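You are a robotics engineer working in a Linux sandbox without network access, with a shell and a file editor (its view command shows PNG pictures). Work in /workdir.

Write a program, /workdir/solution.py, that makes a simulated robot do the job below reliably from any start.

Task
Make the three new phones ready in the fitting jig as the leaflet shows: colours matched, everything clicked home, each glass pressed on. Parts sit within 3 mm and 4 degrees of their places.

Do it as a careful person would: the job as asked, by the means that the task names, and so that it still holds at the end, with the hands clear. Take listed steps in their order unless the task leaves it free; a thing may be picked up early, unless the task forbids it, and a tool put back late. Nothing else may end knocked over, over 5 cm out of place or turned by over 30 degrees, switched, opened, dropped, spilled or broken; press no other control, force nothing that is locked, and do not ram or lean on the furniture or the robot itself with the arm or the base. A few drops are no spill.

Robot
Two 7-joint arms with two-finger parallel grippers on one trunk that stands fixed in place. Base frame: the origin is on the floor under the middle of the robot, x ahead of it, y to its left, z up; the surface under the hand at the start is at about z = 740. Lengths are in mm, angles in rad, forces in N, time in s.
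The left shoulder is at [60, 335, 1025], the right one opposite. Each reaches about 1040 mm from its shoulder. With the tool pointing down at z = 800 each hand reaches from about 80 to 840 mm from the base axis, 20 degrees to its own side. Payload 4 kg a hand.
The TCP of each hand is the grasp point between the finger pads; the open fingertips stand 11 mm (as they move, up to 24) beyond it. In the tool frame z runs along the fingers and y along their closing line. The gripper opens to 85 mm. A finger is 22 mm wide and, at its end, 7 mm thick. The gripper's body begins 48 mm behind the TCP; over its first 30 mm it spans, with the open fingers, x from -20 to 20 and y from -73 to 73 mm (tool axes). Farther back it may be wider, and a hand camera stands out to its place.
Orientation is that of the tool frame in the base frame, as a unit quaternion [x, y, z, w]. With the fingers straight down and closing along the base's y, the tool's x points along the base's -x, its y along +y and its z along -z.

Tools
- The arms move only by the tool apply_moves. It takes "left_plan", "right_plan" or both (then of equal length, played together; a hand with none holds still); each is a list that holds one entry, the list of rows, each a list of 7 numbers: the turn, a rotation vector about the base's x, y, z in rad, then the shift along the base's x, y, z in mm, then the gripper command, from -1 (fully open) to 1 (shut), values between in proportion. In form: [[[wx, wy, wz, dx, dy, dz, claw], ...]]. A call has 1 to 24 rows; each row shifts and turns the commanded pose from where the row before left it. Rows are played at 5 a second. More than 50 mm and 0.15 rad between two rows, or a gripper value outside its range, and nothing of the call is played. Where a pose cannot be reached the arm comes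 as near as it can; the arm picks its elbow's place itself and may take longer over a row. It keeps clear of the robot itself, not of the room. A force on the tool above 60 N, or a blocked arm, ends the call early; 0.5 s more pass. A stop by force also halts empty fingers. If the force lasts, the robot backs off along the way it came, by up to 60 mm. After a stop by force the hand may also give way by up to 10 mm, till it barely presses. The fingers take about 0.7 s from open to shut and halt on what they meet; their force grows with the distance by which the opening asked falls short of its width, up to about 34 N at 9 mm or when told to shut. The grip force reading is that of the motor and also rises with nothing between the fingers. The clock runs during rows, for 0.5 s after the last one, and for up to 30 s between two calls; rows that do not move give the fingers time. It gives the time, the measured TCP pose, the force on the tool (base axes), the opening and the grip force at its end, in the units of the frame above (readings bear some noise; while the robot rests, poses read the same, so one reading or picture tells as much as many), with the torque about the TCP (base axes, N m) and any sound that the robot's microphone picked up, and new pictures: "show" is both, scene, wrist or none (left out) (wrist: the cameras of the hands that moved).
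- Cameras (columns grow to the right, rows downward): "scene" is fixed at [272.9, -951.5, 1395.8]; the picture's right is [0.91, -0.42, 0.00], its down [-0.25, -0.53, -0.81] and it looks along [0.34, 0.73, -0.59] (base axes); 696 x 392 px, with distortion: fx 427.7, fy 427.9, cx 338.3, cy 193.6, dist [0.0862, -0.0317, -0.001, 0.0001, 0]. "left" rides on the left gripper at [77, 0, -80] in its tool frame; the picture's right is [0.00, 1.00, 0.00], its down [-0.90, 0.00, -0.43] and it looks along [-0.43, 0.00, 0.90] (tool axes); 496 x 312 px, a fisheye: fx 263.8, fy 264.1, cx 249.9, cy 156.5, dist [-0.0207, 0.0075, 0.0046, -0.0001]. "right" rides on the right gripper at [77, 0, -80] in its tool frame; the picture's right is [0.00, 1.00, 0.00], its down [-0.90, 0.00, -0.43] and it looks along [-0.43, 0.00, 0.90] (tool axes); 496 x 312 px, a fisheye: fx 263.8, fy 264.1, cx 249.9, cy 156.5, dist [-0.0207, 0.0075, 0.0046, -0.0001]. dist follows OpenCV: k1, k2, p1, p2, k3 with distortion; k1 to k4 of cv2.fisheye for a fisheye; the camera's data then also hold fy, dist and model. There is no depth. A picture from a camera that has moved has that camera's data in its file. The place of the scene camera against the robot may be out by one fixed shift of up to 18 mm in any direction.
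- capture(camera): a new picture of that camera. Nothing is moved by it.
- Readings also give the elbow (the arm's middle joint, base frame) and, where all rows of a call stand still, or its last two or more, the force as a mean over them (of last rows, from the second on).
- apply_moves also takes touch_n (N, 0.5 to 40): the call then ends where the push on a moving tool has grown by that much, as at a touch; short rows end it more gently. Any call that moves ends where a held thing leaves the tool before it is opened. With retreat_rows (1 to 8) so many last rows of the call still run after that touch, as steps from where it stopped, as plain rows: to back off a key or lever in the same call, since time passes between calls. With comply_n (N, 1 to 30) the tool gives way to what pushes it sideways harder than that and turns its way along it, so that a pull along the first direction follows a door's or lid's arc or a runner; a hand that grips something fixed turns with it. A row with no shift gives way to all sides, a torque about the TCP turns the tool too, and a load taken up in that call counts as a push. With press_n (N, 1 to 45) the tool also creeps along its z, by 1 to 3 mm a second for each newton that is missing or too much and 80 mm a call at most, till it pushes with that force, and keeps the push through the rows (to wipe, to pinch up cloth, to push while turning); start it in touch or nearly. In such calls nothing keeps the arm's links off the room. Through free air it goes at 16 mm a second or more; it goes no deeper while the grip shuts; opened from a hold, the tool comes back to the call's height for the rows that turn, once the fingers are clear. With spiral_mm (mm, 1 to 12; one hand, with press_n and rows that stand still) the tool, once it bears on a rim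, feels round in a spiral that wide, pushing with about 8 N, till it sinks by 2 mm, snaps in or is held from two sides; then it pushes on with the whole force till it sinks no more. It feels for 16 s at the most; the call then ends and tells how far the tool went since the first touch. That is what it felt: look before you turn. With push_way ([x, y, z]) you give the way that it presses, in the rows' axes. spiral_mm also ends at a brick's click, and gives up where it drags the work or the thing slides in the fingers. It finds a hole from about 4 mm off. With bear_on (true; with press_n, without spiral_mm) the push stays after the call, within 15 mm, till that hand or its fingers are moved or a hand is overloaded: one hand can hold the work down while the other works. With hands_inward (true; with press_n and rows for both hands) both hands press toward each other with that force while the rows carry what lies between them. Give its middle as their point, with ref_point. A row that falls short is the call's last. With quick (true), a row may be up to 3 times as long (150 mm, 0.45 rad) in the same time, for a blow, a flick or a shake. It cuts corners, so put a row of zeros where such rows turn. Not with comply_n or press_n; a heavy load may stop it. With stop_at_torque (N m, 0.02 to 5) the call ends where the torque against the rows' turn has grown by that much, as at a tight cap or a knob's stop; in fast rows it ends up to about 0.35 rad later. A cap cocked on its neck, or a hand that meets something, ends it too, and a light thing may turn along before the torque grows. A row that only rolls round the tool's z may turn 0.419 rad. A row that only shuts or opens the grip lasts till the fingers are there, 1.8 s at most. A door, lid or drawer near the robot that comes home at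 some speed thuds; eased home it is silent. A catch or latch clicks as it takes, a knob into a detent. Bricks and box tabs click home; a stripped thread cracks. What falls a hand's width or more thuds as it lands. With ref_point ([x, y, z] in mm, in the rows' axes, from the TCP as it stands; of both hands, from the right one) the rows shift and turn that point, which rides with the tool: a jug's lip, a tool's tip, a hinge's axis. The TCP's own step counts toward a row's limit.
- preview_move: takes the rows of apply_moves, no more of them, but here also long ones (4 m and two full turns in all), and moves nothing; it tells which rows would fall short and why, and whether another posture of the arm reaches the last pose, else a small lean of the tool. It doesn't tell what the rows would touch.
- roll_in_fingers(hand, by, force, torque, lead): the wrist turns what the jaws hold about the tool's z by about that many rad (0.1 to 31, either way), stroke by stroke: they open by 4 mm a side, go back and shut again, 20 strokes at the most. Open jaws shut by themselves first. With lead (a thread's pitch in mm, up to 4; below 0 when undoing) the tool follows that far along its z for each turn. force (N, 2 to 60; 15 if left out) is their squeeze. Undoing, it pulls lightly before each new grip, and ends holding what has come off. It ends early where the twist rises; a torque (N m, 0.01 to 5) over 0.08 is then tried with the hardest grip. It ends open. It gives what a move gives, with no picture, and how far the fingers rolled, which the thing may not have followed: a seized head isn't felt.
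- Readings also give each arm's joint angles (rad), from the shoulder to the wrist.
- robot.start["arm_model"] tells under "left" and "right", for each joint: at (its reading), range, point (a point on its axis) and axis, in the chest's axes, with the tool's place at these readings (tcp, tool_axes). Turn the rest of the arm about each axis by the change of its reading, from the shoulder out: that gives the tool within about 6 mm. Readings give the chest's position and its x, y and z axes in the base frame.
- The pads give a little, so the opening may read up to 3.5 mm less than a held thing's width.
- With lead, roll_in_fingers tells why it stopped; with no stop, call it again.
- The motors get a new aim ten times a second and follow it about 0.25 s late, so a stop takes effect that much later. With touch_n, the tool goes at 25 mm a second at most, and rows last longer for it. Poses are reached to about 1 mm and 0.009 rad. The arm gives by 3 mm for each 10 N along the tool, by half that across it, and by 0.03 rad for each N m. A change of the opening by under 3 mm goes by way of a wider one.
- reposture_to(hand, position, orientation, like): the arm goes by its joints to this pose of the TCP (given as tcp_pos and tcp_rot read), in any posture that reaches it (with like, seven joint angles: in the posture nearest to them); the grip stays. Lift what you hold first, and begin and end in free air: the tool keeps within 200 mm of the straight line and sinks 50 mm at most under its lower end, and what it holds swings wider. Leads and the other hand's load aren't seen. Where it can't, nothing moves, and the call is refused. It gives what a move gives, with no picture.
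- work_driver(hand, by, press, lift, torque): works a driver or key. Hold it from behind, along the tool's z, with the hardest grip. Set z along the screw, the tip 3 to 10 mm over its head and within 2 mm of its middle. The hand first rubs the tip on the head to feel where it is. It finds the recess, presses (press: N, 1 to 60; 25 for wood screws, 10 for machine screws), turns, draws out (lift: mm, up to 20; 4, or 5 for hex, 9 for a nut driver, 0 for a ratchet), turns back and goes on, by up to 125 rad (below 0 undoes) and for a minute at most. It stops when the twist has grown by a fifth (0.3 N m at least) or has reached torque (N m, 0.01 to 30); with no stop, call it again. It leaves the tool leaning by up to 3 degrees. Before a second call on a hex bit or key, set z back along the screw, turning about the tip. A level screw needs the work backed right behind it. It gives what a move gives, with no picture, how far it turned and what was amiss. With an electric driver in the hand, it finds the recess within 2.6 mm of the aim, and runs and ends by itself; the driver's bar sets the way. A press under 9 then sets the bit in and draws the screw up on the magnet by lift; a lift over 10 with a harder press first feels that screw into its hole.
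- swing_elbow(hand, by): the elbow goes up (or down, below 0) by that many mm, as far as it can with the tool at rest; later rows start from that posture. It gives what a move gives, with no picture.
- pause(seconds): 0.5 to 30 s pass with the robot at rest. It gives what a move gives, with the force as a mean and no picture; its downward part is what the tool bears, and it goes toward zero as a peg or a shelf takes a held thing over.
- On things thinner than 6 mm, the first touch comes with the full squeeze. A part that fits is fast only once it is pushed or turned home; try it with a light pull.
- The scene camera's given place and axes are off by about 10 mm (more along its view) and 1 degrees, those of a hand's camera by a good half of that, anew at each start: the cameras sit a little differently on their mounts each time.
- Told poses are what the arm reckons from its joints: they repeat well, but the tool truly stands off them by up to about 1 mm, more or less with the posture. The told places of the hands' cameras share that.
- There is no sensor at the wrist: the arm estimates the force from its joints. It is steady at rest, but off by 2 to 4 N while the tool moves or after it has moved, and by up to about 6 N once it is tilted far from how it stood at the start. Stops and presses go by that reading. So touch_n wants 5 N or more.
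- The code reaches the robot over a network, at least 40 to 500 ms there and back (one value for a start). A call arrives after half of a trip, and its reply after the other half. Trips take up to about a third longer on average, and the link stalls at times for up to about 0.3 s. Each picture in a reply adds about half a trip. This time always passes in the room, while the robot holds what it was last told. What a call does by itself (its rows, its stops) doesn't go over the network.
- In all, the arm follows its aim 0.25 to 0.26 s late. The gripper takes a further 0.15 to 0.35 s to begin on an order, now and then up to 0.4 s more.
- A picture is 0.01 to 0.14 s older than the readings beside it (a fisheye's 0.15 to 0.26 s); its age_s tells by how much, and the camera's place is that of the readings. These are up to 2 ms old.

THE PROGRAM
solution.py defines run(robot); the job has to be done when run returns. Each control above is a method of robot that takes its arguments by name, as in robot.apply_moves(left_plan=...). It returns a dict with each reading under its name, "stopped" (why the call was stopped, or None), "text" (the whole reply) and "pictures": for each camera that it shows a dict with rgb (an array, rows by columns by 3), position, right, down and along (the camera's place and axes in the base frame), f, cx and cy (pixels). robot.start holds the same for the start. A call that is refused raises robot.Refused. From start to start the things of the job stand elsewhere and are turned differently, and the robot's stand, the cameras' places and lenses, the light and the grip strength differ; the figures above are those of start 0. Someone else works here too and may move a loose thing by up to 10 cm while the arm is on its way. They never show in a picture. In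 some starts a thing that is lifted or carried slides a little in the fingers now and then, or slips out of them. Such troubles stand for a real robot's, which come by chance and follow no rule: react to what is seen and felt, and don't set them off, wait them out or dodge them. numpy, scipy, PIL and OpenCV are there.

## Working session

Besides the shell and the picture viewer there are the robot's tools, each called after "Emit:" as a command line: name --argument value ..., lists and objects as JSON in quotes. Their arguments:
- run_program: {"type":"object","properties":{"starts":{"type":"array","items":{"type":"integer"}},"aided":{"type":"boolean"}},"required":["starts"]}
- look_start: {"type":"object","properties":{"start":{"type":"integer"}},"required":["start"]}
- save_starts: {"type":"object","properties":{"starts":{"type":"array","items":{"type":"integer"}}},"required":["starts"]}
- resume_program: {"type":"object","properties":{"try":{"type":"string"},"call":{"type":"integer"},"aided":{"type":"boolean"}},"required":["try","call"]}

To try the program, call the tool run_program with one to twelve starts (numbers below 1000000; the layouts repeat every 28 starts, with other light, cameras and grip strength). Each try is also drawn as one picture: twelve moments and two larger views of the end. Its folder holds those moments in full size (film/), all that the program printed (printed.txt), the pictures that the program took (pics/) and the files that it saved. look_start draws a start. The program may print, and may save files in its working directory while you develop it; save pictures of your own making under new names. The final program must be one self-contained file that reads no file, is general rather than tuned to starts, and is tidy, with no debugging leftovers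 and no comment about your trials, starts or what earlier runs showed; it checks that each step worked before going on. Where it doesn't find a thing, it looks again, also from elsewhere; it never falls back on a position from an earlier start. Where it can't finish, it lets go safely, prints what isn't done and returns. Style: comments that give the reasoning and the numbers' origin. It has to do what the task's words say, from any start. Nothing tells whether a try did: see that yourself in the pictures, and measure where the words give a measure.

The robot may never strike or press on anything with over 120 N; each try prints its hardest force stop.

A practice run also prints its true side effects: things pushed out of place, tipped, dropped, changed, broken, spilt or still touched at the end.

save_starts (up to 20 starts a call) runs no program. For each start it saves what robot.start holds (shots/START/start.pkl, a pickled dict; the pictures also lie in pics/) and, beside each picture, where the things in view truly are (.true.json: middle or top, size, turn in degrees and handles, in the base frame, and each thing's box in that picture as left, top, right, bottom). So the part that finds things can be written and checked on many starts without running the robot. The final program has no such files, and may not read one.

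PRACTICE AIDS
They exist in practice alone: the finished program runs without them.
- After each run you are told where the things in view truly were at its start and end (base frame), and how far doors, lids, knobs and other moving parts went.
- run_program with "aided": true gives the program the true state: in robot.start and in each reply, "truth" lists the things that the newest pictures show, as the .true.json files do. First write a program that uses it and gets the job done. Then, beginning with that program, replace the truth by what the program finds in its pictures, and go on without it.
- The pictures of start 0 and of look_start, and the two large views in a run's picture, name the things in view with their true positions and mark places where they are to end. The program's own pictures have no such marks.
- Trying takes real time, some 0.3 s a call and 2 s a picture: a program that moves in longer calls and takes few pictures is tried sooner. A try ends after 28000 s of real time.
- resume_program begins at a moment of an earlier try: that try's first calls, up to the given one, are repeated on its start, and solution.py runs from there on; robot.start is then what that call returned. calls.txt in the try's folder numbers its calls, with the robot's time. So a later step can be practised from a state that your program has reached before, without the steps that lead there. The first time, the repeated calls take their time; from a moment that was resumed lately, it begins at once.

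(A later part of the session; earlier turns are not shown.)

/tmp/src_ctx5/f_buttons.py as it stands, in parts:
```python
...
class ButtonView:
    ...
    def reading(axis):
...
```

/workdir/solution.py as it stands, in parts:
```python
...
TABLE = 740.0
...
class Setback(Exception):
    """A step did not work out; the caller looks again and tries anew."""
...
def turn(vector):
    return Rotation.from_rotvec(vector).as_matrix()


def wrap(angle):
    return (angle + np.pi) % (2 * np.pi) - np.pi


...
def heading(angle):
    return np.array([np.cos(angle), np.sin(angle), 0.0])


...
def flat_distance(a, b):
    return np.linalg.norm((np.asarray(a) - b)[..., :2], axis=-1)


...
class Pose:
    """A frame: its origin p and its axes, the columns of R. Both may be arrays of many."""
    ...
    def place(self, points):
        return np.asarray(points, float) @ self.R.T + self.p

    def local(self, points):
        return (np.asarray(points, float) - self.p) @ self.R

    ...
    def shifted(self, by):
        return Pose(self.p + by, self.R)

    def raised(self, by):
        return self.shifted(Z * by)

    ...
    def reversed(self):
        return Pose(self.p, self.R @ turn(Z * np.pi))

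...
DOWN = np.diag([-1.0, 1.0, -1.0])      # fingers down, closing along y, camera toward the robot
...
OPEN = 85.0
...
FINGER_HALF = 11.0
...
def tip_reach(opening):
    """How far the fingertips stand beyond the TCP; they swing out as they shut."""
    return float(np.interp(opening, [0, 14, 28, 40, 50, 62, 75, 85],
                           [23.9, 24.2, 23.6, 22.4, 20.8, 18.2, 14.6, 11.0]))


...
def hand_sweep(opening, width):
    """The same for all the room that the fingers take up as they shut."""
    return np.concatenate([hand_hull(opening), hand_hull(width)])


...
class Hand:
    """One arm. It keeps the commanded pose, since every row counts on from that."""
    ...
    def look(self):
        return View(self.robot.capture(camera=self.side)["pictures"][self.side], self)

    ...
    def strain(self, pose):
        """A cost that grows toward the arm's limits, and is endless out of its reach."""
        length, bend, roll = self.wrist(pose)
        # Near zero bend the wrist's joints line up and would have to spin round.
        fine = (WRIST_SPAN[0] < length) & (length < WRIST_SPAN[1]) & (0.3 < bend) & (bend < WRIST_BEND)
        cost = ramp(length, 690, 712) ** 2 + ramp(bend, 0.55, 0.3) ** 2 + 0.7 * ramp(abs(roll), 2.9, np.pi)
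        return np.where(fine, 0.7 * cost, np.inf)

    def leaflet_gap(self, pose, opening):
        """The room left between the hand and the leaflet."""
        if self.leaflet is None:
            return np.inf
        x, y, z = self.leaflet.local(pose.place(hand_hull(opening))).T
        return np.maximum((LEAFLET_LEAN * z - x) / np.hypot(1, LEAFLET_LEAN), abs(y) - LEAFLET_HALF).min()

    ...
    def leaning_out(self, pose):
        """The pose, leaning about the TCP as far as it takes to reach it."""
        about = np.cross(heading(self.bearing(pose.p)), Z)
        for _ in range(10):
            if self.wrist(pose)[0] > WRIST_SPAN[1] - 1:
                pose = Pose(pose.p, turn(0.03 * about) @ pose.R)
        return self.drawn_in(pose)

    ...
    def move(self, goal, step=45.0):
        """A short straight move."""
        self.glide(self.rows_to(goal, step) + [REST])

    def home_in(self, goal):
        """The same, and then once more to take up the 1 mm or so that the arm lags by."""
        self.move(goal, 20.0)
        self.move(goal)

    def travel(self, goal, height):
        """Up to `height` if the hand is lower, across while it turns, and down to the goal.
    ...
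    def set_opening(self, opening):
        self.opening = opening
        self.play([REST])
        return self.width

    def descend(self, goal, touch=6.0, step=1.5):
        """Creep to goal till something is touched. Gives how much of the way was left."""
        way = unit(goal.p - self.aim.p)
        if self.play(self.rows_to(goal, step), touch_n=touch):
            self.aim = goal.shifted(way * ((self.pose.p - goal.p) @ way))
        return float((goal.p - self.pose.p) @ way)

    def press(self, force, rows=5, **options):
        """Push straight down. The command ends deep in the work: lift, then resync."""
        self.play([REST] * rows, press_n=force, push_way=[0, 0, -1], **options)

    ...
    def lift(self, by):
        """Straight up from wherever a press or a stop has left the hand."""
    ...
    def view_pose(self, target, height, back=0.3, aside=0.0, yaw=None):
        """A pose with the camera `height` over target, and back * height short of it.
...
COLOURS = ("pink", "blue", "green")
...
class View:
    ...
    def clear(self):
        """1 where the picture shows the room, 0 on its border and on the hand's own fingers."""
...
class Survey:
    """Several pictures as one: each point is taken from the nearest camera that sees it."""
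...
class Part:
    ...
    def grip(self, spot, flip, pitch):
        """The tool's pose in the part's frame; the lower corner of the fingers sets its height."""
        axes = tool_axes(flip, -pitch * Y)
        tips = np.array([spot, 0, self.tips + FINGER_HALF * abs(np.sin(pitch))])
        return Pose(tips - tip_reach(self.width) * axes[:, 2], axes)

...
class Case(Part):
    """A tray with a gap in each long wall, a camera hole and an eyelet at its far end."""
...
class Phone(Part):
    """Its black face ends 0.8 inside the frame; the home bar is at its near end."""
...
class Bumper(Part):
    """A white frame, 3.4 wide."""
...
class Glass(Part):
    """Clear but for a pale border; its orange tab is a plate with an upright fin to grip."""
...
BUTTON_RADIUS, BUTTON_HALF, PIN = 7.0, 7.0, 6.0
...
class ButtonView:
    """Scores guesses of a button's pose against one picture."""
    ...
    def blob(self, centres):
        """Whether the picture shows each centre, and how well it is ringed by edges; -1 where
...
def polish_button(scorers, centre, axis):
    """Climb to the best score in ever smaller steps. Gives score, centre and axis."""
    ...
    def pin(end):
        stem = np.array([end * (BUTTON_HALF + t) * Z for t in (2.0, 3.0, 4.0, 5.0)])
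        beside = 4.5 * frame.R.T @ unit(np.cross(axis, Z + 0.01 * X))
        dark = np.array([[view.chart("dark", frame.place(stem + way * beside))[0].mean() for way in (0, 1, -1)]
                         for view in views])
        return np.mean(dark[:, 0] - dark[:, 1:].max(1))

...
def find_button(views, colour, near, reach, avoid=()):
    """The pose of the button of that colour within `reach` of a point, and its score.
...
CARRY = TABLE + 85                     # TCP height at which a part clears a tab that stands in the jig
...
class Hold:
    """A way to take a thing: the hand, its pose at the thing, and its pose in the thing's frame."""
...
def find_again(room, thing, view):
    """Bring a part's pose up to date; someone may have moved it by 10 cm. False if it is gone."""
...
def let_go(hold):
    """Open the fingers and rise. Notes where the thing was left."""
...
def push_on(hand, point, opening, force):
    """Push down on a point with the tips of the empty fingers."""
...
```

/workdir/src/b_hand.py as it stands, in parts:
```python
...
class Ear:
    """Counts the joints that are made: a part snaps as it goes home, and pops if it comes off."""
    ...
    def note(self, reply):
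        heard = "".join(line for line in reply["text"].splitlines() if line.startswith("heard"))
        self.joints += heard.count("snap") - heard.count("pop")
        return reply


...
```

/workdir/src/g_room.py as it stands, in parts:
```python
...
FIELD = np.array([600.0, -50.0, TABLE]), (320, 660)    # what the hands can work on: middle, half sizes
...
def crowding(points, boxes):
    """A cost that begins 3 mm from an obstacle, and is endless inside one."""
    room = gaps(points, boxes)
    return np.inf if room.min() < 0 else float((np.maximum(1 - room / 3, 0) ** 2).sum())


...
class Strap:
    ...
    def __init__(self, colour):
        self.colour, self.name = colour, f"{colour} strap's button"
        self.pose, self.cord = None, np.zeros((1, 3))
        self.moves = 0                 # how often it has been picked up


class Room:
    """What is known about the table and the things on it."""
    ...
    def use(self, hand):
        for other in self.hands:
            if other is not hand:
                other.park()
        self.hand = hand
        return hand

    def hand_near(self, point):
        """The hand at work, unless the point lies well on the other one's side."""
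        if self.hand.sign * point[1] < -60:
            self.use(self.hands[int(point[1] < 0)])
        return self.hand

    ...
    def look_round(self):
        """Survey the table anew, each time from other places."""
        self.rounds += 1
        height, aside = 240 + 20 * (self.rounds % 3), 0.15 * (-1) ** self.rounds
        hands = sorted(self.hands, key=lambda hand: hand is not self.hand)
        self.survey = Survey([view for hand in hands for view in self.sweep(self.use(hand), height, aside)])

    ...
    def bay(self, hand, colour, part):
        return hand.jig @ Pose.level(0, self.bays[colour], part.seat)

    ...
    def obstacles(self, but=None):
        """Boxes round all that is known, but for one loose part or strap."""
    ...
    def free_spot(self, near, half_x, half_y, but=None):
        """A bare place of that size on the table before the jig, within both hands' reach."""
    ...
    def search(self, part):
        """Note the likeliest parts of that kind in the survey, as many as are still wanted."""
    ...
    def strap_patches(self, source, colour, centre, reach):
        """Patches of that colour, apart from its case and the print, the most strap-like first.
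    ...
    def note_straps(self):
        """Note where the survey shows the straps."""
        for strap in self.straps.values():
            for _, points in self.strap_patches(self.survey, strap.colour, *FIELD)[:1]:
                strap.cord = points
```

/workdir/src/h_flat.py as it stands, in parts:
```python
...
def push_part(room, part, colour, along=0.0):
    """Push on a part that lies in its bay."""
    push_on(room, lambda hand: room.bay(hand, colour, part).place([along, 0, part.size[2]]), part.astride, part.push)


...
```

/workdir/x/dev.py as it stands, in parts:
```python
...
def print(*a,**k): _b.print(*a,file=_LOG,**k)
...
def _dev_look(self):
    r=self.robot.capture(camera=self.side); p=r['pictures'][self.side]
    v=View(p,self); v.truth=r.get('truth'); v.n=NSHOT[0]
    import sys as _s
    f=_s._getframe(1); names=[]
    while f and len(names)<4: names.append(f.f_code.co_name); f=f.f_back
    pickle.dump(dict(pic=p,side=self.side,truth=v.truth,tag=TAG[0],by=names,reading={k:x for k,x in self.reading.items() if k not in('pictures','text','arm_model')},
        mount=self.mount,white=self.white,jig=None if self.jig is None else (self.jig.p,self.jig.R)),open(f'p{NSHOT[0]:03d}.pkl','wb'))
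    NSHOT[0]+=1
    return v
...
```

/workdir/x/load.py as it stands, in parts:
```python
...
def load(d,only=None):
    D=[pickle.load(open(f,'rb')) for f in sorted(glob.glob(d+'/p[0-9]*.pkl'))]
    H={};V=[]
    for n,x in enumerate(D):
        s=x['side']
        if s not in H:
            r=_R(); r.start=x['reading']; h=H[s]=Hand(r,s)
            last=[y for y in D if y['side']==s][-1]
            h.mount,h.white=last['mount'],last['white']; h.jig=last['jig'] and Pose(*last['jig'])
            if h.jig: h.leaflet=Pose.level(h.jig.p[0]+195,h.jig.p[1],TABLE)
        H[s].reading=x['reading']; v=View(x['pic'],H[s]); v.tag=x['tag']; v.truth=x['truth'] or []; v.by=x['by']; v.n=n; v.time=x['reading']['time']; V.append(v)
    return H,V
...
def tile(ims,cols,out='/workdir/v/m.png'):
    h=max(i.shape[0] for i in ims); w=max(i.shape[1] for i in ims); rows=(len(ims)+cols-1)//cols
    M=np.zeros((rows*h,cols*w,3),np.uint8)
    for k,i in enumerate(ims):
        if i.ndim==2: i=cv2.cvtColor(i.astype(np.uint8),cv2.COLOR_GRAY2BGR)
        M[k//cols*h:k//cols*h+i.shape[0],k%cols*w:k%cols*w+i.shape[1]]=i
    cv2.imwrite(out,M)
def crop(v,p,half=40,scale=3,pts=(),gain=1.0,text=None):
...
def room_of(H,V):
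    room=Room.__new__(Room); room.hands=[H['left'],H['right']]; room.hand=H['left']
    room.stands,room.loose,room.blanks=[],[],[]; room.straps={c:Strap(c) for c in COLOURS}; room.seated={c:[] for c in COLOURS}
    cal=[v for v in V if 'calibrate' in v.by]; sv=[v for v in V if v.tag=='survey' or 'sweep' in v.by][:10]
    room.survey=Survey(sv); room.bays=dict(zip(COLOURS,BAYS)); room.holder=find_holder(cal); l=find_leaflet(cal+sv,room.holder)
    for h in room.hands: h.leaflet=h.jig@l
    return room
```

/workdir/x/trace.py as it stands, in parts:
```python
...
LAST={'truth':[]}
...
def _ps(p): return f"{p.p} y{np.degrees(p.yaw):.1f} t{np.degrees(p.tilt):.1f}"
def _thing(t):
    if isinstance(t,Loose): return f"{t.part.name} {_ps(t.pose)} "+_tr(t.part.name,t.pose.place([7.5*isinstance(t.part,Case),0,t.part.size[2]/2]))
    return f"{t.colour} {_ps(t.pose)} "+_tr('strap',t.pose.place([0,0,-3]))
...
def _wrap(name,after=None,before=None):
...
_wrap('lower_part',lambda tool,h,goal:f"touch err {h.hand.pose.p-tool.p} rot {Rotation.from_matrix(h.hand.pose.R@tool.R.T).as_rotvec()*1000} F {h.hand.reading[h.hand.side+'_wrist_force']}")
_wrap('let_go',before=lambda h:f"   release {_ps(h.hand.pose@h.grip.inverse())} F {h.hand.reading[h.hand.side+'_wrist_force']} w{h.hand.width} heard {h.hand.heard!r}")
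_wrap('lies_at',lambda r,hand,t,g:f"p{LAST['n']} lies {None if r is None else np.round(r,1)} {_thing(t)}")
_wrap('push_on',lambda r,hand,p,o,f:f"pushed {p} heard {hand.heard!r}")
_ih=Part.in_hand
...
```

```bash
cd /workdir; cat > src/i_straps.py <<'E'


# ---------------------------------------------------------------- the straps
# The straps lie anywhere, also in the cases and on the jig, and their buttons may be tipped
# over. So each button is first stood in the strap holder behind its bay, strap away from the
# jig. That clears the way, and leaves a short move to the eyelet for the leaflet's last step.

BUTTON_WIDTH = 2 * BUTTON_RADIUS
BUTTON_SLACKS = (14.0, 7.0)            # how much wider the fingers come down: as a rule, and at least
BITE = 3.5                             # the grip's middle: this far from an end, and inside the tips
CORD_ROOT = np.array([(x, y, -3.0) for x in (8, 12) for y in (-3.5, 3.5)])
# A hole takes a pin from about 1 mm off. The pads centre a button across them, not along them.
HOPS = [(0, 0), (-1.8, 0), (1.8, 0), (0, 1.8), (0, -1.8), (-3.4, 0), (3.4, 0),
        *product((-1.8, 1.8), repeat=2), (-5, 0), (5, 0), *product((-3.4, 3.4), (-1.8, 1.8))]
STRAP_ASIDE = 0.9                      # within this of straight ahead, a strap misses the jig and the next hole


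def button_grips(button):
    """All ways to grip a button by its top or, at a cost, its foot: the tool's poses in its frame, and the costs."""
    level = np.cross(button.R[:, 2], Z) @ button.R     # the closing line that is level is among them
    spins = np.arctan2(-level[0], level[1]) + np.arange(24) * np.pi / 12
    foot, spin, pitch, along = np.array(list(product((0, 1), spins, np.arange(-14, 15) * 0.13, (-6.5, -4, 0, 4, 6.5)))).T
    axes = turn(spin[:, None] * Z) @ turn((pitch + np.pi * foot)[:, None] * Y) @ DOWN
    tip, middles = tip_reach(BUTTON_WIDTH), ((BUTTON_HALF - BITE) * (1 - 2 * foot))[:, None] * Z
    grips = Pose(middles - axes[..., 0] * along[:, None] - axes[..., 2] * (tip - BITE), axes)
    x, y, z = ((CORD_ROOT - grips.p[:, None]) @ axes).transpose(2, 0, 1)
    on_cord = np.minimum(np.minimum(FINGER_HALF + 3 - abs(x), tip + 3 - z), abs(y) - 5).max(1).clip(0)
    return grips, 0.5 * on_cord ** 2 + 0.5 * (along / 6.5) ** 2 + 2 * foot


def stances(headings, tilts):
    """A button's axes for all these ways of its strap and of leaning; with heading and lean."""
    leans = [tilt * heading(k * np.pi / 4) for tilt in tilts for k in range(8 if tilt else 1)]
    way, lean = map(np.array, zip(*product(headings, leans)))
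    return turn(lean) @ turn(way[:, None] * Z), way, np.linalg.norm(lean, axis=1)


def pinned(mouth, axes, tilt):
    """Poses of a button with its pin in a hole; leaning, its rim keeps it a little higher."""
    return Pose(mouth + (BUTTON_RADIUS * np.sin(tilt) - 4)[:, None] * Z + (BUTTON_HALF + 4) * axes[..., 2], axes)


def in_holder(room, hand, colour):
    """Poses for a button in the holder, and their costs. A pin 0.3 askew still goes in."""
    axes, way, tilt = stances(wrap(np.arange(24) * np.pi / 12), (0, 0.14, 0.3))
    # With its strap the wrong way it takes a second go to turn it.
    cost = np.where(abs(way) < STRAP_ASIDE - 0.2, (way / 0.6) ** 2, 6) + (tilt / 0.14) ** 2
    return pinned(room.hole(hand, colour), axes, tilt), cost


def in_eyelet(room, hand, colour):
    """The same for its case's eyelet; the strap must not come to lie on the phone."""
    axes, way, tilt = stances(np.arange(-5, 6) * np.pi / 12, (0, 0.06, 0.14, 0.3))
    return pinned(room.eyelet(hand, colour) + Z, axes, tilt), (way / 0.6) ** 2 + (tilt / 0.08) ** 2


def on_table(spot):
    """The same for the table. It cannot stand on its pin, so it is leant to fall over with its
    top toward the robot, from where it is easiest to stand up."""
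    axes, way, tilt = stances(wrap(np.arange(24) * np.pi / 12), (0.5, 0.9, 1.25, np.pi / 2))
    height = BUTTON_HALF * np.cos(tilt) + np.maximum(PIN * np.cos(tilt), BUTTON_RADIUS * np.sin(tilt))
    return Pose(spot + height[:, None] * Z, axes), 2 * axes[:, 0, 2] / np.sin(tilt) + 2 + 2 * np.maximum(-axes[:, 2, 0], 0)


def burden(hand, tools, buttons, most):
    """The cost of the tool's lean and the arm's strain; endless if the fingers would reach under the button."""
    lean = np.arccos(np.clip(-tools.R[..., 2, 2], -1, 1))
    tips = tools.p[..., 2] + tools.R[..., 2, 2] * tip_reach(BUTTON_WIDTH) - abs(tools.R[..., 2, :2]) @ [FINGER_HALF, BUTTON_WIDTH]
    return np.where((lean < most) & (tips > buttons.p[..., 2] - BUTTON_HALF - 2), (lean / 0.4) ** 2, np.inf) + hand.strain(tools)


def hindrance(hand, tool, opening, boxes):
    """The cost of what stands round the hand."""
    cost = crowding(tool.place(hand_sweep(opening, BUTTON_WIDTH)), boxes)
    return cost if cost < np.inf and hand.leaflet_gap(tool, opening) > 5 else np.inf


def cheapest_goal(hand, grips, costs, goals, opening, boxes, bound=np.inf):
    """The best pair of a grip and a goal, if it costs less than `bound`: cost, the grip's index, goal."""
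    poses, goal_cost = goals
    ends = poses[None] @ grips[:, None]
    total = costs[:, None] + goal_cost + burden(hand, ends, poses, 1.1)
    best = (bound, None, None)
    for k, g in zip(*np.unravel_index(np.argsort(total, axis=None)[:2000], total.shape)):
        if total[k, g] >= best[0]:
            break
        cost = total[k, g] + hindrance(hand, ends[k, g], opening, boxes)
        if cost < best[0]:
            best = (cost, k, poses[g])
    return best


def plan_button(room, colour, goals_for):
    """The best Hold for taking a button to one of goals_for(hand), and that goal; or None."""
    strap = room.straps[colour]
    boxes = room.obstacles(but=strap)
    grips, grip_cost = button_grips(strap.pose)
    tools = strap.pose @ grips
    best, plan = np.inf, None
    for (tight, slack), hand in product(enumerate(BUTTON_SLACKS), room.hands):
        opening = BUTTON_WIDTH + slack
        costs = grip_cost + burden(hand, tools, strap.pose, 0.65) + 1.5 * tight + 0.5 * (hand is not room.hand)
        for k in np.flatnonzero(costs < best):
            costs[k] += hindrance(hand, tools[k], opening, boxes)
        kept = np.argsort(costs)[:min(300, (costs < best).sum())]
        best, k, goal = cheapest_goal(hand, grips[kept], costs[kept], goals_for(hand), opening, boxes, best)
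        if goal is not None:
            plan = Hold(hand, tools[kept[k]], grips[kept[k]], strap, BUTTON_WIDTH, opening), goal
    return plan


def button_hints(room, colour):
    """Places to look for a button, from the likeliest to a new survey of the table."""
    strap = room.straps[colour]
    if strap.pose is not None:
        yield strap.pose.p
        hand = room.hand
        hand.travel(hand.view_pose(strap.pose.p, 270, 0.35), CARRY)
        yield from (thickest for thickest, _ in room.strap_patches(hand.look(), colour, strap.pose.p, (170, 170))[:2])
        room.look_round()
    patches = [thickest for thickest, _ in room.strap_patches(room.survey, colour, *FIELD)]
    # In or on the case of its own colour, a strap hardly shows in the survey.
    cases = [thing.pose.p for thing in room.loose if thing.part.feature == colour]
    yield from patches[:1] + cases + patches[1:4]
    room.look_round()
    yield from (thickest for thickest, _ in room.strap_patches(room.survey, colour, *FIELD)[:3])


def views_round(hand, point):
    """Three close pictures, far enough apart to tell height and lean."""
    hand.set_opening(OPEN)
    views = []
    for back, aside in ((0.35, 0.45), (0.35, -0.45), (0.05, 0.0)):
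        hand.travel(hand.view_pose(np.array([*point[:2], TABLE + 12]), 145, back, aside), 800 if views else CARRY)
        views.append(hand.look())
    return views


def locate_button(room, colour):
    """Find a strap's button and its cord in close pictures."""
    strap = room.straps[colour]
    for near in button_hints(room, colour):
        for _ in range(2):
            views = views_round(room.hand_near(near), near)
            avoid = [place for name, place in room.blanks if name == strap.name]
            for case in [thing for thing in room.loose if thing.part.feature == colour]:
                if flat_distance(case.pose.p, near) < 130:
                    find_again(room, case, views[2])
                avoid += [way.place(Case.EYELET - 2 * Z) for way in (case.pose, case.pose.reversed())]
            pose, score = find_button(views, colour, near, 75, avoid + [room.eyelet(room.hand, colour) - 5 * Z])
            if score < 0.33:
                break
            if flat_distance(pose.p, near) < 40:
                strap.pose = pose
                patches = room.strap_patches(Survey(views), colour, pose.p, (100, 100))
                strap.cord = np.concatenate([pose.p[None], *(points for _, points in patches[:2])])
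                return
            near = pose.p              # at the pictures' edge: look at it squarely
    room.blanks = [blank for blank in room.blanks if blank[0] != strap.name]
    raise Setback(f"the {strap.name} was not found")


def take_button(room, hold):
    """Grip a button and lift it just clear."""
    hand, strap = room.use(hold.hand), hold.thing
    hand.set_opening(hold.opening)
    hand.travel(hold.tool.raised(18), CARRY)
    # A last look from just above shows whether it has been moved.
    scorer = ButtonView(hand.look(), strap.colour)
    score = polish_button([scorer], strap.pose.p, strap.pose.R[:, 2])[0]
    if scorer.blob(strap.pose.p[None])[0][0] and score < 0.2:
        raise Setback(f"the {strap.name} has moved")
    hand.move(hold.tool.raised(14))
    if hand.descend(hold.tool, touch=6, step=2.0) > 2.5:
        raise Setback(f"the fingers met something over the {strap.name}")
    hand.set_opening(0.0)
    if not hold.firm:
        if hand.width < BUTTON_RADIUS and strap.missed:    # a knot of the cord, perhaps
            room.blanks.append((strap.name, strap.pose.p))
        strap.missed = True
        raise Setback(f"the fingers missed the {strap.name}")
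    hand.load, strap.missed = hold, False
    strap.moves += 1
    hand.lift(14)


def carry_button(hold, goal):
    """High enough for the 75 mm strap to hang free; then down beyond the goal and back to it,
    so that the strap is drawn out behind the button and not under its pin."""
    hand, tool = hold.hand, goal @ hold.grip
    beyond = tool.shifted(45 * heading(goal.yaw) + 30 * Z)
    hand.travel(hand.leaning_out(beyond), TABLE + 150)
    hand.move(tool.raised(20), 12.0)


def find_hole(room, hold, goal, hops):
    """Lower the pin into its hole.

    Where it lands on the rim, 6 too high, it hops on to the next spot; rubbing round for the
    hole would drag the light holder along. As the button may have slid down in the fingers,
    a spot that is well lower than the others counts too.
    """
    hand, tool = hold.hand, goal @ hold.grip
    heights = {}

    def touch_down(hop):
        spot = tool.shifted(turn(Z * hand.yaw) @ [*hop, 0])
        if heights:
            hand.lift(8)
        hand.home_in(spot.raised(hand.aim.p[2] - spot.p[2] if heights else 14))
        heights[hop] = hand.descend(spot.raised(-2), touch=5, step=1.0) - 2
        if not hold.firm:
            raise Setback(f"the {hold.thing.name} has slipped out")

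    for hop in hops:
        touch_down(hop)
        lowest = min(heights, key=heights.get)
        if room.clicked:
            return
        if heights[lowest] < max(3, np.median(list(heights.values())) - 4):
            if lowest != hop:
                touch_down(lowest)
            return
    raise Setback(f"the pin of the {hold.thing.name} found no hole")


def spare_spot(room, strap):
    """A bare place for a strap on the table before its bay."""
    return room.free_spot(room.hole(room.hand, strap.colour) * [0, 1, 1] + 440 * X, 50, 50, but=strap)


def lay_button_aside(room, hold, goal=None):
    """Lay the held button on the table; without a goal, in the best way that its grip allows."""
    hand, strap = hold.hand, hold.thing
    if goal is None:
        spot = spare_spot(room, strap)
        goal = cheapest_goal(hand, hold.grip[None], np.zeros(1), on_table(spot), hold.opening, room.obstacles(but=strap))[2]
        goal = goal or Pose(spot + 13 * Z, hand.aim.R @ hold.grip.R.T)
    carry_button(hold, goal)
    hand.descend((goal @ hold.grip).raised(-1), touch=5)
    let_go(hold)
    strap.cord = strap.pose.p + np.arange(0, 80, 10)[:, None] * heading(goal.yaw)


def is_parked(room, colour):
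    """Whether a button stands in its hole with its strap clear of the jig's bays and eyelets."""
    strap = room.straps[colour]
    return (flat_distance(strap.pose.place(-11 * Z), room.hole(room.hand, colour)) < 8 and strap.pose.tilt < 0.4
            and abs(strap.pose.yaw) < STRAP_ASIDE + 0.5
            and (room.hand.jig.local(strap.cord)[:, 0] < 82).sum() < 4)


def hole_is_free(room, colour):
    hole = room.hole(room.hand, colour)
    return all(flat_distance(strap.cord, hole).min() > 18 for strap in room.straps.values() if strap.colour != colour)


def park_strap(room, colour):
    """Stand a button in the holder, by way of the table if one grip won't do.

    While another strap covers its hole it waits on the table, and False says to come back.
    One that will not stand is left there, out of the way.
    """
    strap = room.straps[colour]
    while True:
        locate_button(room, colour)
        if is_parked(room, colour):
            return True
        free, hopeful = hole_is_free(room, colour), strap.moves < 5
        plan = plan_button(room, colour, lambda hand: in_holder(room, hand, colour)) if free and hopeful else None
        if plan:
            take_button(room, plan[0])
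            carry_button(*plan)
            find_hole(room, *plan, HOPS)
            let_go(plan[0])
            continue
        spot = spare_spot(room, strap)
        plan = plan_button(room, colour, lambda hand: on_table(spot))
        if plan is None:
            raise Setback(f"the {strap.name} cannot be gripped where it lies")
        take_button(room, plan[0])
        lay_button_aside(room, *plan)
        if not (free and hopeful):
            return not hopeful


def is_pinned(room, colour):
    """Whether a button stands in its case's eyelet."""
    pose, eyelet = room.straps[colour].pose, room.eyelet(room.hand, colour)
    return flat_distance(pose.place(-11 * Z), eyelet) < 3.5 and pose.p[2] < eyelet[2] + BUTTON_HALF + 5


def pin_strap(room, colour):
    """One try at pinning a strap's button into its case's eyelet."""
    strap = room.straps[colour]
    locate_button(room, colour)
    plan = plan_button(room, colour, lambda hand: in_eyelet(room, hand, colour))
    if plan is None:
        park_strap(room, colour)
        raise Setback(f"the {strap.name} had to be set upright first")
    hold, goal = plan
    take_button(room, hold)
    if flat_distance(strap.pose.p, goal.p) > 90 or strap.pose.tilt > 0.4:
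        carry_button(hold, goal)
    else:
        hold.hand.travel((goal @ hold.grip).raised(20), (goal @ hold.grip).p[2] + 20)
    find_hole(room, hold, goal, HOPS[:7])              # farther out it would land beside the eyelet
    if not room.clicked:
        hold.hand.press(13.0)                          # it snaps at about 5 N
    let_go(hold)
    locate_button(room, colour)
    if is_pinned(room, colour) and not room.clicked:   # it went in askew, and now stands straight
        push_on(room, lambda hand: room.eyelet(hand, colour) + [4, 0, 2 * BUTTON_HALF + 1], 0.0, 15.0)
    if not room.clicked:
        raise Setback(f"the {strap.name} did not click home")
E
python3 - <<'E'
def sub(f,a,b,n=1):
    s=open(f).read(); assert s.count(a)==1,(f,a,s.count(a)); open(f,'w').write(s.replace(a,b))
sub('/workdir/src/g_room.py','''        self.moves = 0                 # how often it has been picked up
''','''        self.moves = 0                 # how often it has been picked up
        self.missed = False            # whether the last grip at it failed
''')
E
cat > src/j_job.py <<'E'


# ---------------------------------------------------------------- the job

def recover(room):
    """After a setback: rise, lay down what is still held, and note where it is."""
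    hand = room.hand
    hold = hand.load
    if hold is None:
        if hand.opening < 60:
            hand.set_opening(min(max(hand.width, hand.opening) + 8, OPEN))
        hand.lift(30)
    elif not hold.firm:
        let_go(hold)
        pose = hold.thing.pose
        hold.thing.pose = Pose.level(*pose.p[:2], TABLE, pose.yaw)
    else:
        hand.lift(20)
        (put_aside if isinstance(hold.thing, Loose) else lay_button_aside)(room, hold)


def persist(room, tries, step, *arguments):
    """Try a step till it works. Gives its result, or None when it is given up."""
    setbacks = (Setback, room.hand.robot.Refused)
    for _ in range(tries):
        try:
            return step(room, *arguments) is not False
        except setbacks as why:
            print(f"Setback: {why}.")
        for _ in range(3):
            try:
                recover(room)
                break
            except setbacks as why:
                print(f"Setback while letting go: {why}.")
    return None


def clear_straps(room):
    """Stand all buttons in the holder: first those whose hole is free, and of those the nearest."""
    waiting = list(COLOURS)
    for _ in range(8):
        if waiting:
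            colour = min(waiting, key=lambda colour: (
                not hole_is_free(room, colour), flat_distance(room.straps[colour].cord, room.hole(room.hand, colour)).min()))
            if persist(room, 6, park_strap, colour) is not False:
                waiting.remove(colour)


def mend_bumper(room, colour):
    """Press a bumper home again that was heard to come off."""
    for along in (0, -35, 35):
        if room.ear.joints < room.joints:
            push_part(room, Bumper(), colour, along)
    if room.ear.joints < room.joints:
        raise Setback("the bumper has come off")


def assemble(room, undone):
    """The leaflet's steps in their order, each for all three bays."""
    layers = [[Case(colour) for colour in COLOURS], [Phone()] * 3, [Bumper()] * 3, [Glass()] * 3]
    for part in layers[0] + [layer[0] for layer in layers[1:]]:
        room.search(part)
    room.note_straps()
    clear_straps(room)
    for level, layer in enumerate(layers):
        for colour, part in zip(COLOURS, layer):
            room.joints = room.ear.joints
            if len(room.seated[colour]) == level and persist(room, 8, fit_part, part, colour):
                undone.remove((colour, part.name))
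                if isinstance(part, Glass) and not persist(room, 1, mend_bumper, colour):
                    undone.append((colour, "bumper"))
    for colour in COLOURS:
        room.joints = room.ear.joints
        if room.seated[colour] and persist(room, 6, pin_strap, colour):
            undone.remove((colour, "strap"))


def run(robot):
    room = Room(robot)
    undone = [(colour, name) for colour in COLOURS for name in (f"{colour} case", "phone", "bumper", "glass", "strap")]
    if persist(room, 3, Room.learn):
        assemble(room, undone)
    persist(room, 3, Room.withdraw)
    for colour, name in undone:
        print(f"Not done: the {name} in the {colour} bay.")
    if not undone:
        print("All three phones are ready.")
E
python3 - <<'E'
def sub(f,a,b,n=1):
    s=open(f).read(); assert s.count(a)==1,(f,a,s.count(a)); open(f,'w').write(s.replace(a,b))
sub('/workdir/x/dev.py',"r=self.robot.capture(camera=self.side);","r=self.ear.note(self.robot.capture(camera=self.side));")
sub('/workdir/x/load.py',"Hand(r,s)","Hand(r,s,Ear())")
sub('/workdir/x/load.py',"room.hand=H['left']\n","room.hand=H['left']; room.ear=Ear(); room.joints=0\n")
f='/workdir/x/trace.py'
sub(f,""" w{h.hand.width} heard {h.hand.heard!r}")""",""" w{h.hand.width} joints {h.hand.ear.joints}")""")
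sub(f,"""_wrap('lies_at',lambda r,hand,t,g:f"p{LAST['n']} lies {None if r is None else np.round(r,1)} {_thing(t)}")""","""_wrap('misfit',lambda r,t,g,v:f"p{v.n} misfit {r:.1f} goal {_ps(g)} {_thing(t)}")""")
sub(f,"""_wrap('push_on',lambda r,hand,p,o,f:f"pushed {p} heard {hand.heard!r}")""","""_wrap('push_on',lambda r,room,p,o,f,**k:f"pushed {p(room.hand)} joints {room.ear.joints}")
_wrap('find_hole',lambda r,room,h,g,hops:f"hole at {h.hand.pose.p-(g@h.grip).p}")
_press=Hand.press
def _press2(self,f,rows=5,**o):
    p=self.pose.p; _press(self,f,rows,**o); print('      press',f,o,'moved',self.pose.p-p,'F',self.reading[self.side+'_wrist_force'])
Hand.press=_press2""")
E
python3 build.py x/dev.py x/trace.py; python3 -m pyflakes solution.py 2>/dev/null | head; (python3 t11.py 0 > /tmp/a.txt 2>&1 & python3 t11.py 1 > /tmp/b.txt 2>&1; wait); cat /tmp/a.txt /tmp/b.txt
```

```text
28 [ 572. -116.]  :l0  :l0  :r0 p:l0,l0,l12 p:l0,l0,l12 p:l0,l0,l12 u:r0,r0,r0 u:r0,r0,r0 u:r0,r0,r0 g:r8,r8,r8 g:r0,r0,r0 g:r0,r0,r0 3.8s
     pink 0.55 [592. 189. 750.] e2 tilt 54 True hole right pick 15 put 37 tilt 8 strap -0 0s
     blue 0.54 [ 576. -294.  749.] e3 tilt 48 True hole right pick 33 put 15 tilt 0 strap 0 0s
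     green 0.57 [ 482. -227.  758.] e1 tilt 4 True hole right pick 4 put 0 tilt 0 strap 0 1s
31 [572.  85.]  :l0  :l0  :l0 p:l0,l0,l0 p:l0,l0,l0 p:l0,l0,l0 u:l0,l0,l0 u:l4,l4,l4 u:r8,r0,r0 g:r8,r0,r0 g:r8,r0,r0 g:r8,r0,r0 2.9s
     blue 0.63 [436. 178. 747.] e3 tilt 85 True hole left pick 18 put 59 tilt 8 strap 75 1s
     pink 0.67 [769.  95. 755.] e0 tilt 3 True hole left pick 11 put 7 tilt 0 strap 0 0s
     green 0.55 [668.  -7. 754.] e1 tilt 14 True hole left pick 1 put 15 tilt 0 strap 0 0s
34 [572. -15.]  :l0  :l0  :l4 p:l0,l0,l0 p:l0,l0,l0 p:l0,l0,l0 u:r0,r0,r0 u:r0,r0,r0 u:r0,r0,r0 g:r0r,r0r,r0r g:r0,r0,r0 g:r0,r0,r0 3.1s
     green 0.54 [538. 225. 754.] e1 tilt 3 True hole left pick 13 put 15 tilt 0 strap 0 0s
     pink 0.58 [ 753. -135.  750.] e3 tilt 47 True hole left pick 33 put 10 tilt 8 strap 30 0s
     blue 0.63 [753. -70. 753.] e1 tilt 14 True hole left pick 20 put 7 tilt 0 strap 0 0s
38 [ 622. -115.]  :l0  :l0  :r4 p:l8,l8,-- p:l4,l4,-- p:l4,l8,-- u:r0,r0,r0 u:r0,r0,r0 u:r0,r0,r0 g:r0,r0,r0 g:r20,r20,r20 g:r4,r4,r4 3.1s
     green 0.61 [530. 121. 751.] e2 tilt 49 True hole right pick 35 put 15 tilt 0 strap 0 0s
     pink 0.60 [ 811. -276.  752.] e1 tilt 4 True hole right pick 9 put 8 tilt 8 strap 15 0s
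     blue 0.63 [ 526. -152.  753.] e1 tilt 17 True hole right pick 12 put 15 tilt 0 strap 0 0s
45 [572. -66.]  :l0  :l0  :r0 p:l0,l0,l4 p:l0,l0,l4 p:l0,l0,l4 u:l0,l0,l4 u:r0,r0,r0 u:r0,r0,r0 g:r0,r0,r0 g:r8,r8,r8 g:r0r,r0r,r0r 2.7s
     blue 0.53 [554. 140. 751.] e2 tilt 50 True hole left pick 29 put 22 tilt 0 strap 120 0s
     pink 0.65 [620. 129. 753.] e1 tilt 4 True hole left pick 4 put 7 tilt 0 strap 0 0s
     green 0.55 [554.  91. 757.] e1 tilt 14 True hole right pick 6 put 7 tilt 0 strap 0 1s
47 [623. -65.]  :l0  :l0  :l8 p:l4,l4,l12 p:l4,l4,l12 p:l4,l4,l12 u:r0,r0,r0 u:r0,r0,r0 u:r0,r0,r0 g:r0,r0,r0 g:r0,r0,r0 g:r8r,r8r,r8r 3.1s
     pink 0.63 [638. 236. 751.] e3 tilt 48 True hole right pick 25 put 22 tilt 0 strap 0 0s
     green 0.65 [468. 131. 755.] e1 tilt 2 True hole right pick 8 put 7 tilt 0 strap 0 1s
     blue 0.71 [ 800. -220.  753.] e1 tilt 13 True hole right pick 18 put 7 tilt 0 strap 0 0s
29 [623. -66.]  :l0  :l0  :l8 p:l4,l4,l12 p:l4,l4,l12 p:l4,l4,l12 u:r0,r0,r0 u:r0,r0,r0 u:r0,r0,r0 g:r4,r4,r4 g:r4,r4,r4 g:r4,r4,r4 3.5s
     green 0.59 [511.  43. 753.] e1 tilt 12 True hole right pick 17 put 7 tilt 0 strap 0 1s
     pink 0.65 [ 785. -192.  753.] e1 tilt 11 True hole right pick 18 put 15 tilt 0 strap 0 0s
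     blue 0.52 [722. -98. 749.] e3 tilt 48 True hole right pick 19 put 59 tilt 8 strap -15 0s
32 [621. -15.]  :l0  :l0  :l0 p:l4,l4,l4 p:l4,l4,l4 p:l4,l4,l4 u:r4,r0,r0 u:r4,r0,r0 u:r4,r0,r0 g:r20r,r20r,r20r g:r4,r4,r4 g:r4,r4,r4 2.9s
     pink 0.58 [517. 169. 755.] e1 tilt 3 False hole left pick 4 put 7 tilt 0 strap 0 1s
     blue 0.58 [ 527. -157.  750.] e2 tilt 50 True table None 1s
     green 0.58 [709. -16. 759.] e1 tilt 3 True hole right pick 11 put 7 tilt 0 strap 0 0s
36 [572. -15.]  :l0  :l0  :l4 p:l0,l0,l0 p:l0,l0,l0 p:l0,l0,l0 u:r0,r0,r0 u:r0,r0,r0 u:r0,r0,r0 g:r0,r0,r0 g:r8,r8,r8 g:r0,r0,r0 4.0s
     green 0.60 [377. 118. 753.] e0 tilt 2 True hole right pick 2 put 0 tilt 0 strap 0 0s
     pink 0.54 [668.  34. 754.] e1 tilt 9 True hole left pick 9 put 0 tilt 0 strap 0 0s
     blue 0.57 [762. -71. 750.] e3 tilt 48 False hole right pick 33 put 10 tilt 8 strap -30 0s
43 [573. -66.]  :l0  :l0  :l0 p:l0,l0,l4 p:l0,l0,l4 p:l0,l0,l4 u:l0,l0,l4 u:r0,r0,r0 u:r0,r0,r0 g:r0,r0,r0 g:r0,r0,r0 g:r0,r0,r0 4.1s
     green 0.57 [479. 343. 755.] e0 tilt 3 True hole right pick 18 put 15 tilt 0 strap 0 0s
     pink 0.60 [613. 169. 753.] e0 tilt 3 True hole left pick 5 put 7 tilt 0 strap 0 0s
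     blue 0.65 [ 743. -158.  755.] e1 tilt 10 True hole right pick 10 put 0 tilt 0 strap 0 0s
46 [622. -15.]  :l0  :l0  :l0 p:l0,l0,l4 p:l4,l4,l4 p:l4,l4,l4 u:r4,r0,r0 u:r4,r0,r0 u:r4,r0,r0 g:r12r,r12r,r12r g:r4,r4,r4 g:r4,r0,r0 3.3s
     green 0.38 [647. 306. 746.] e55 tilt 92 True table None 0s
     pink 0.43 [554. 173. 751.] e3 tilt 49 False hole left pick 4 put 37 tilt 8 strap -165 1s
     blue 0.53 [772. 116. 746.] e3 tilt 83 True table left pick 14 put 9 tilt 90 strap 90 0s
```

```bash
cd /workdir; cat > t8.py <<'E'
exec(open('x/load.py').read())
ims=[]
for d,c in (('runs/013_start32',(527,-157)),('runs/013_start46',(647,306)),('runs/013_start46',(772,116))):
    H,V=load(d)
    for i,v in enumerate(V):
        if isinstance(v.tag,tuple) and v.tag[0]=='button' and v.tag[2]==0 and flat_distance(v.tag[1],np.array([*c,0]))<60:
            print(d,v.tag,[ (t['name'],t['centre'],t['tilt'],t['yaw']) for t in v.truth if flat_distance(t['centre'],np.array(v.tag[1]))<100])
            for k in range(4): ims.append(crop(V[i+k],v.tag[1],90,2.0))
tile(ims,4)
E
python3 t8.py
```

```text
Traceback (most recent call last):
  File "/workdir/t8.py", line 7, in <module>
    print(d,v.tag,[ (t['name'],t['centre'],t['tilt'],t['yaw']) for t in v.truth if flat_distance(t['centre'],np.array(v.tag[1]))<100])
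                                           ~^^^^^^^^
KeyError: 'tilt'
```

View /workdir/v/m.png

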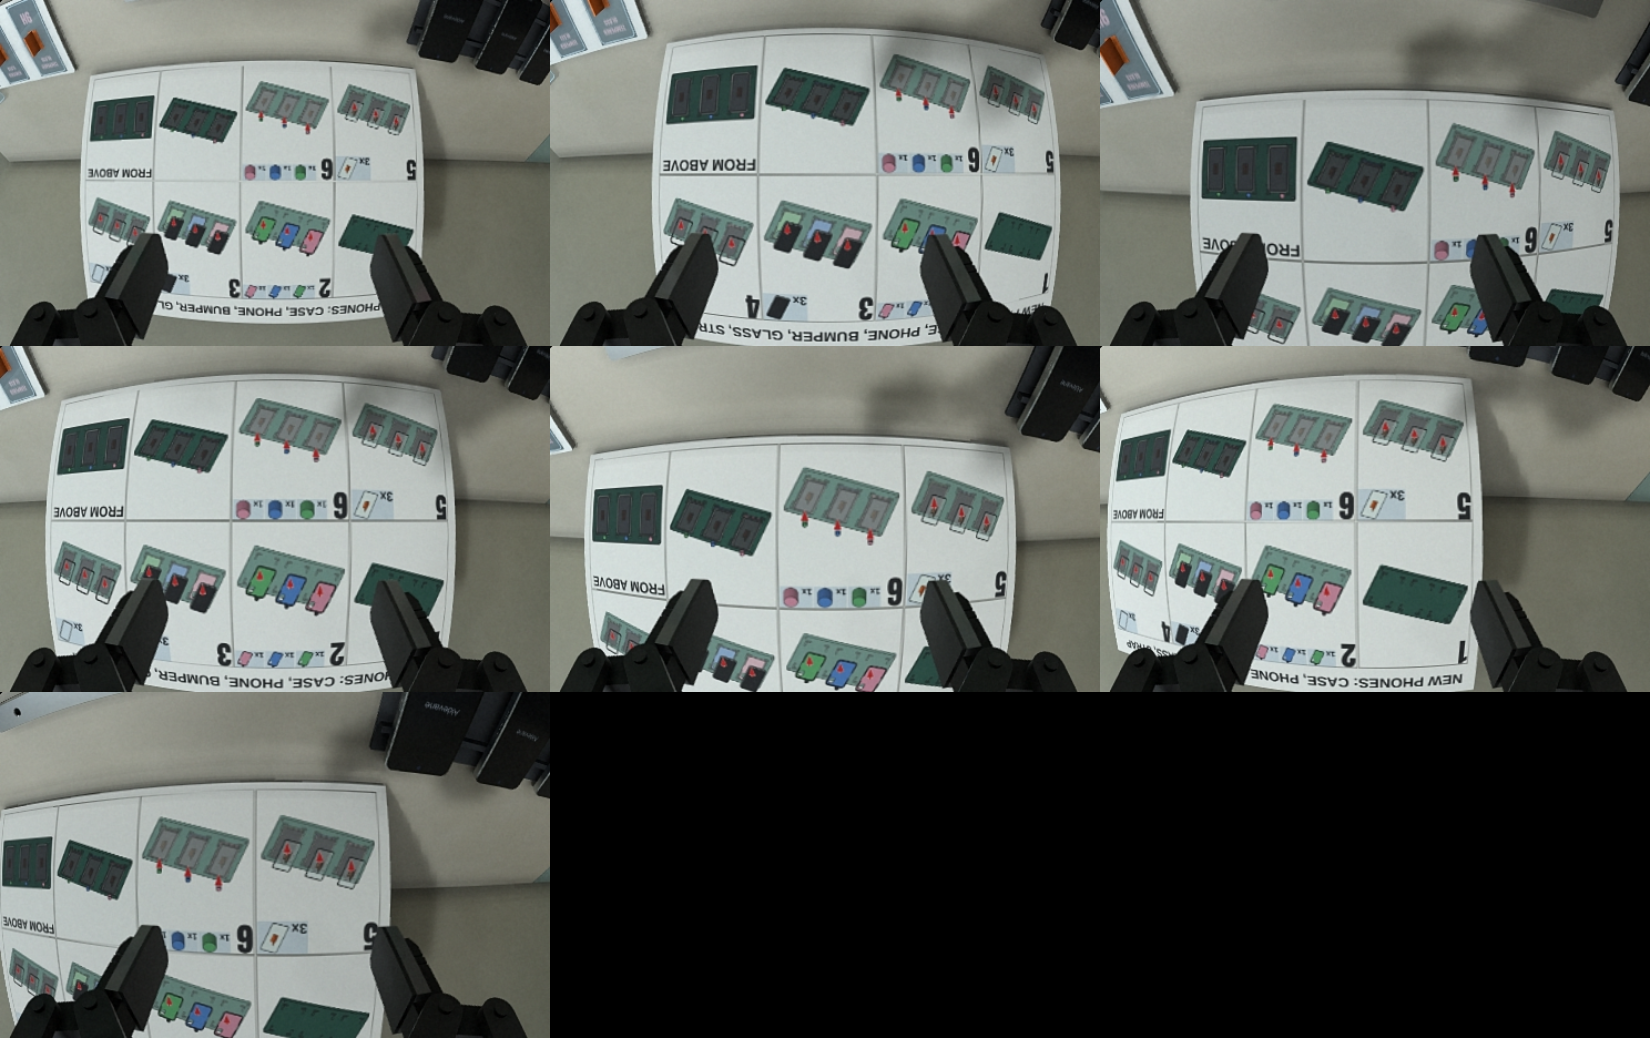

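```bash
cd /workdir; sed -i "s/t\['tilt'\],t\['yaw'\]/t.get('tilt'),t.get('yaw')/" t8.py; python3 t8.py
```

```text
runs/013_start32 ('button', (np.float64(528.0), np.float64(-155.0), np.float64(748.0)), 0) [('strap button', [528.0, -155.0, 748.0], 52, -17.0), ('hand strap', [509.0, -159.0, 746.0], None, None)]
runs/013_start46 ('button', (np.float64(650.0), np.float64(251.0), np.float64(747.0)), 0) [('compact case', [611.0, 189.0, 743.0], 0, -89.0), ('compact case', [588.0, 286.0, 743.0], 0, -82.0), ('strap button', [650.0, 251.0, 747.0], 90, 88.0)]
runs/013_start46 ('button', (np.float64(769.0), np.float64(118.0), np.float64(747.0)), 0) [('strap button', [769.0, 118.0, 747.0], 90, -126.0), ('compact phone', [766.0, 199.0, 755.0], 0, -87.0), ('hand strap', [756.0, 69.0, 752.0], None, None)]
```

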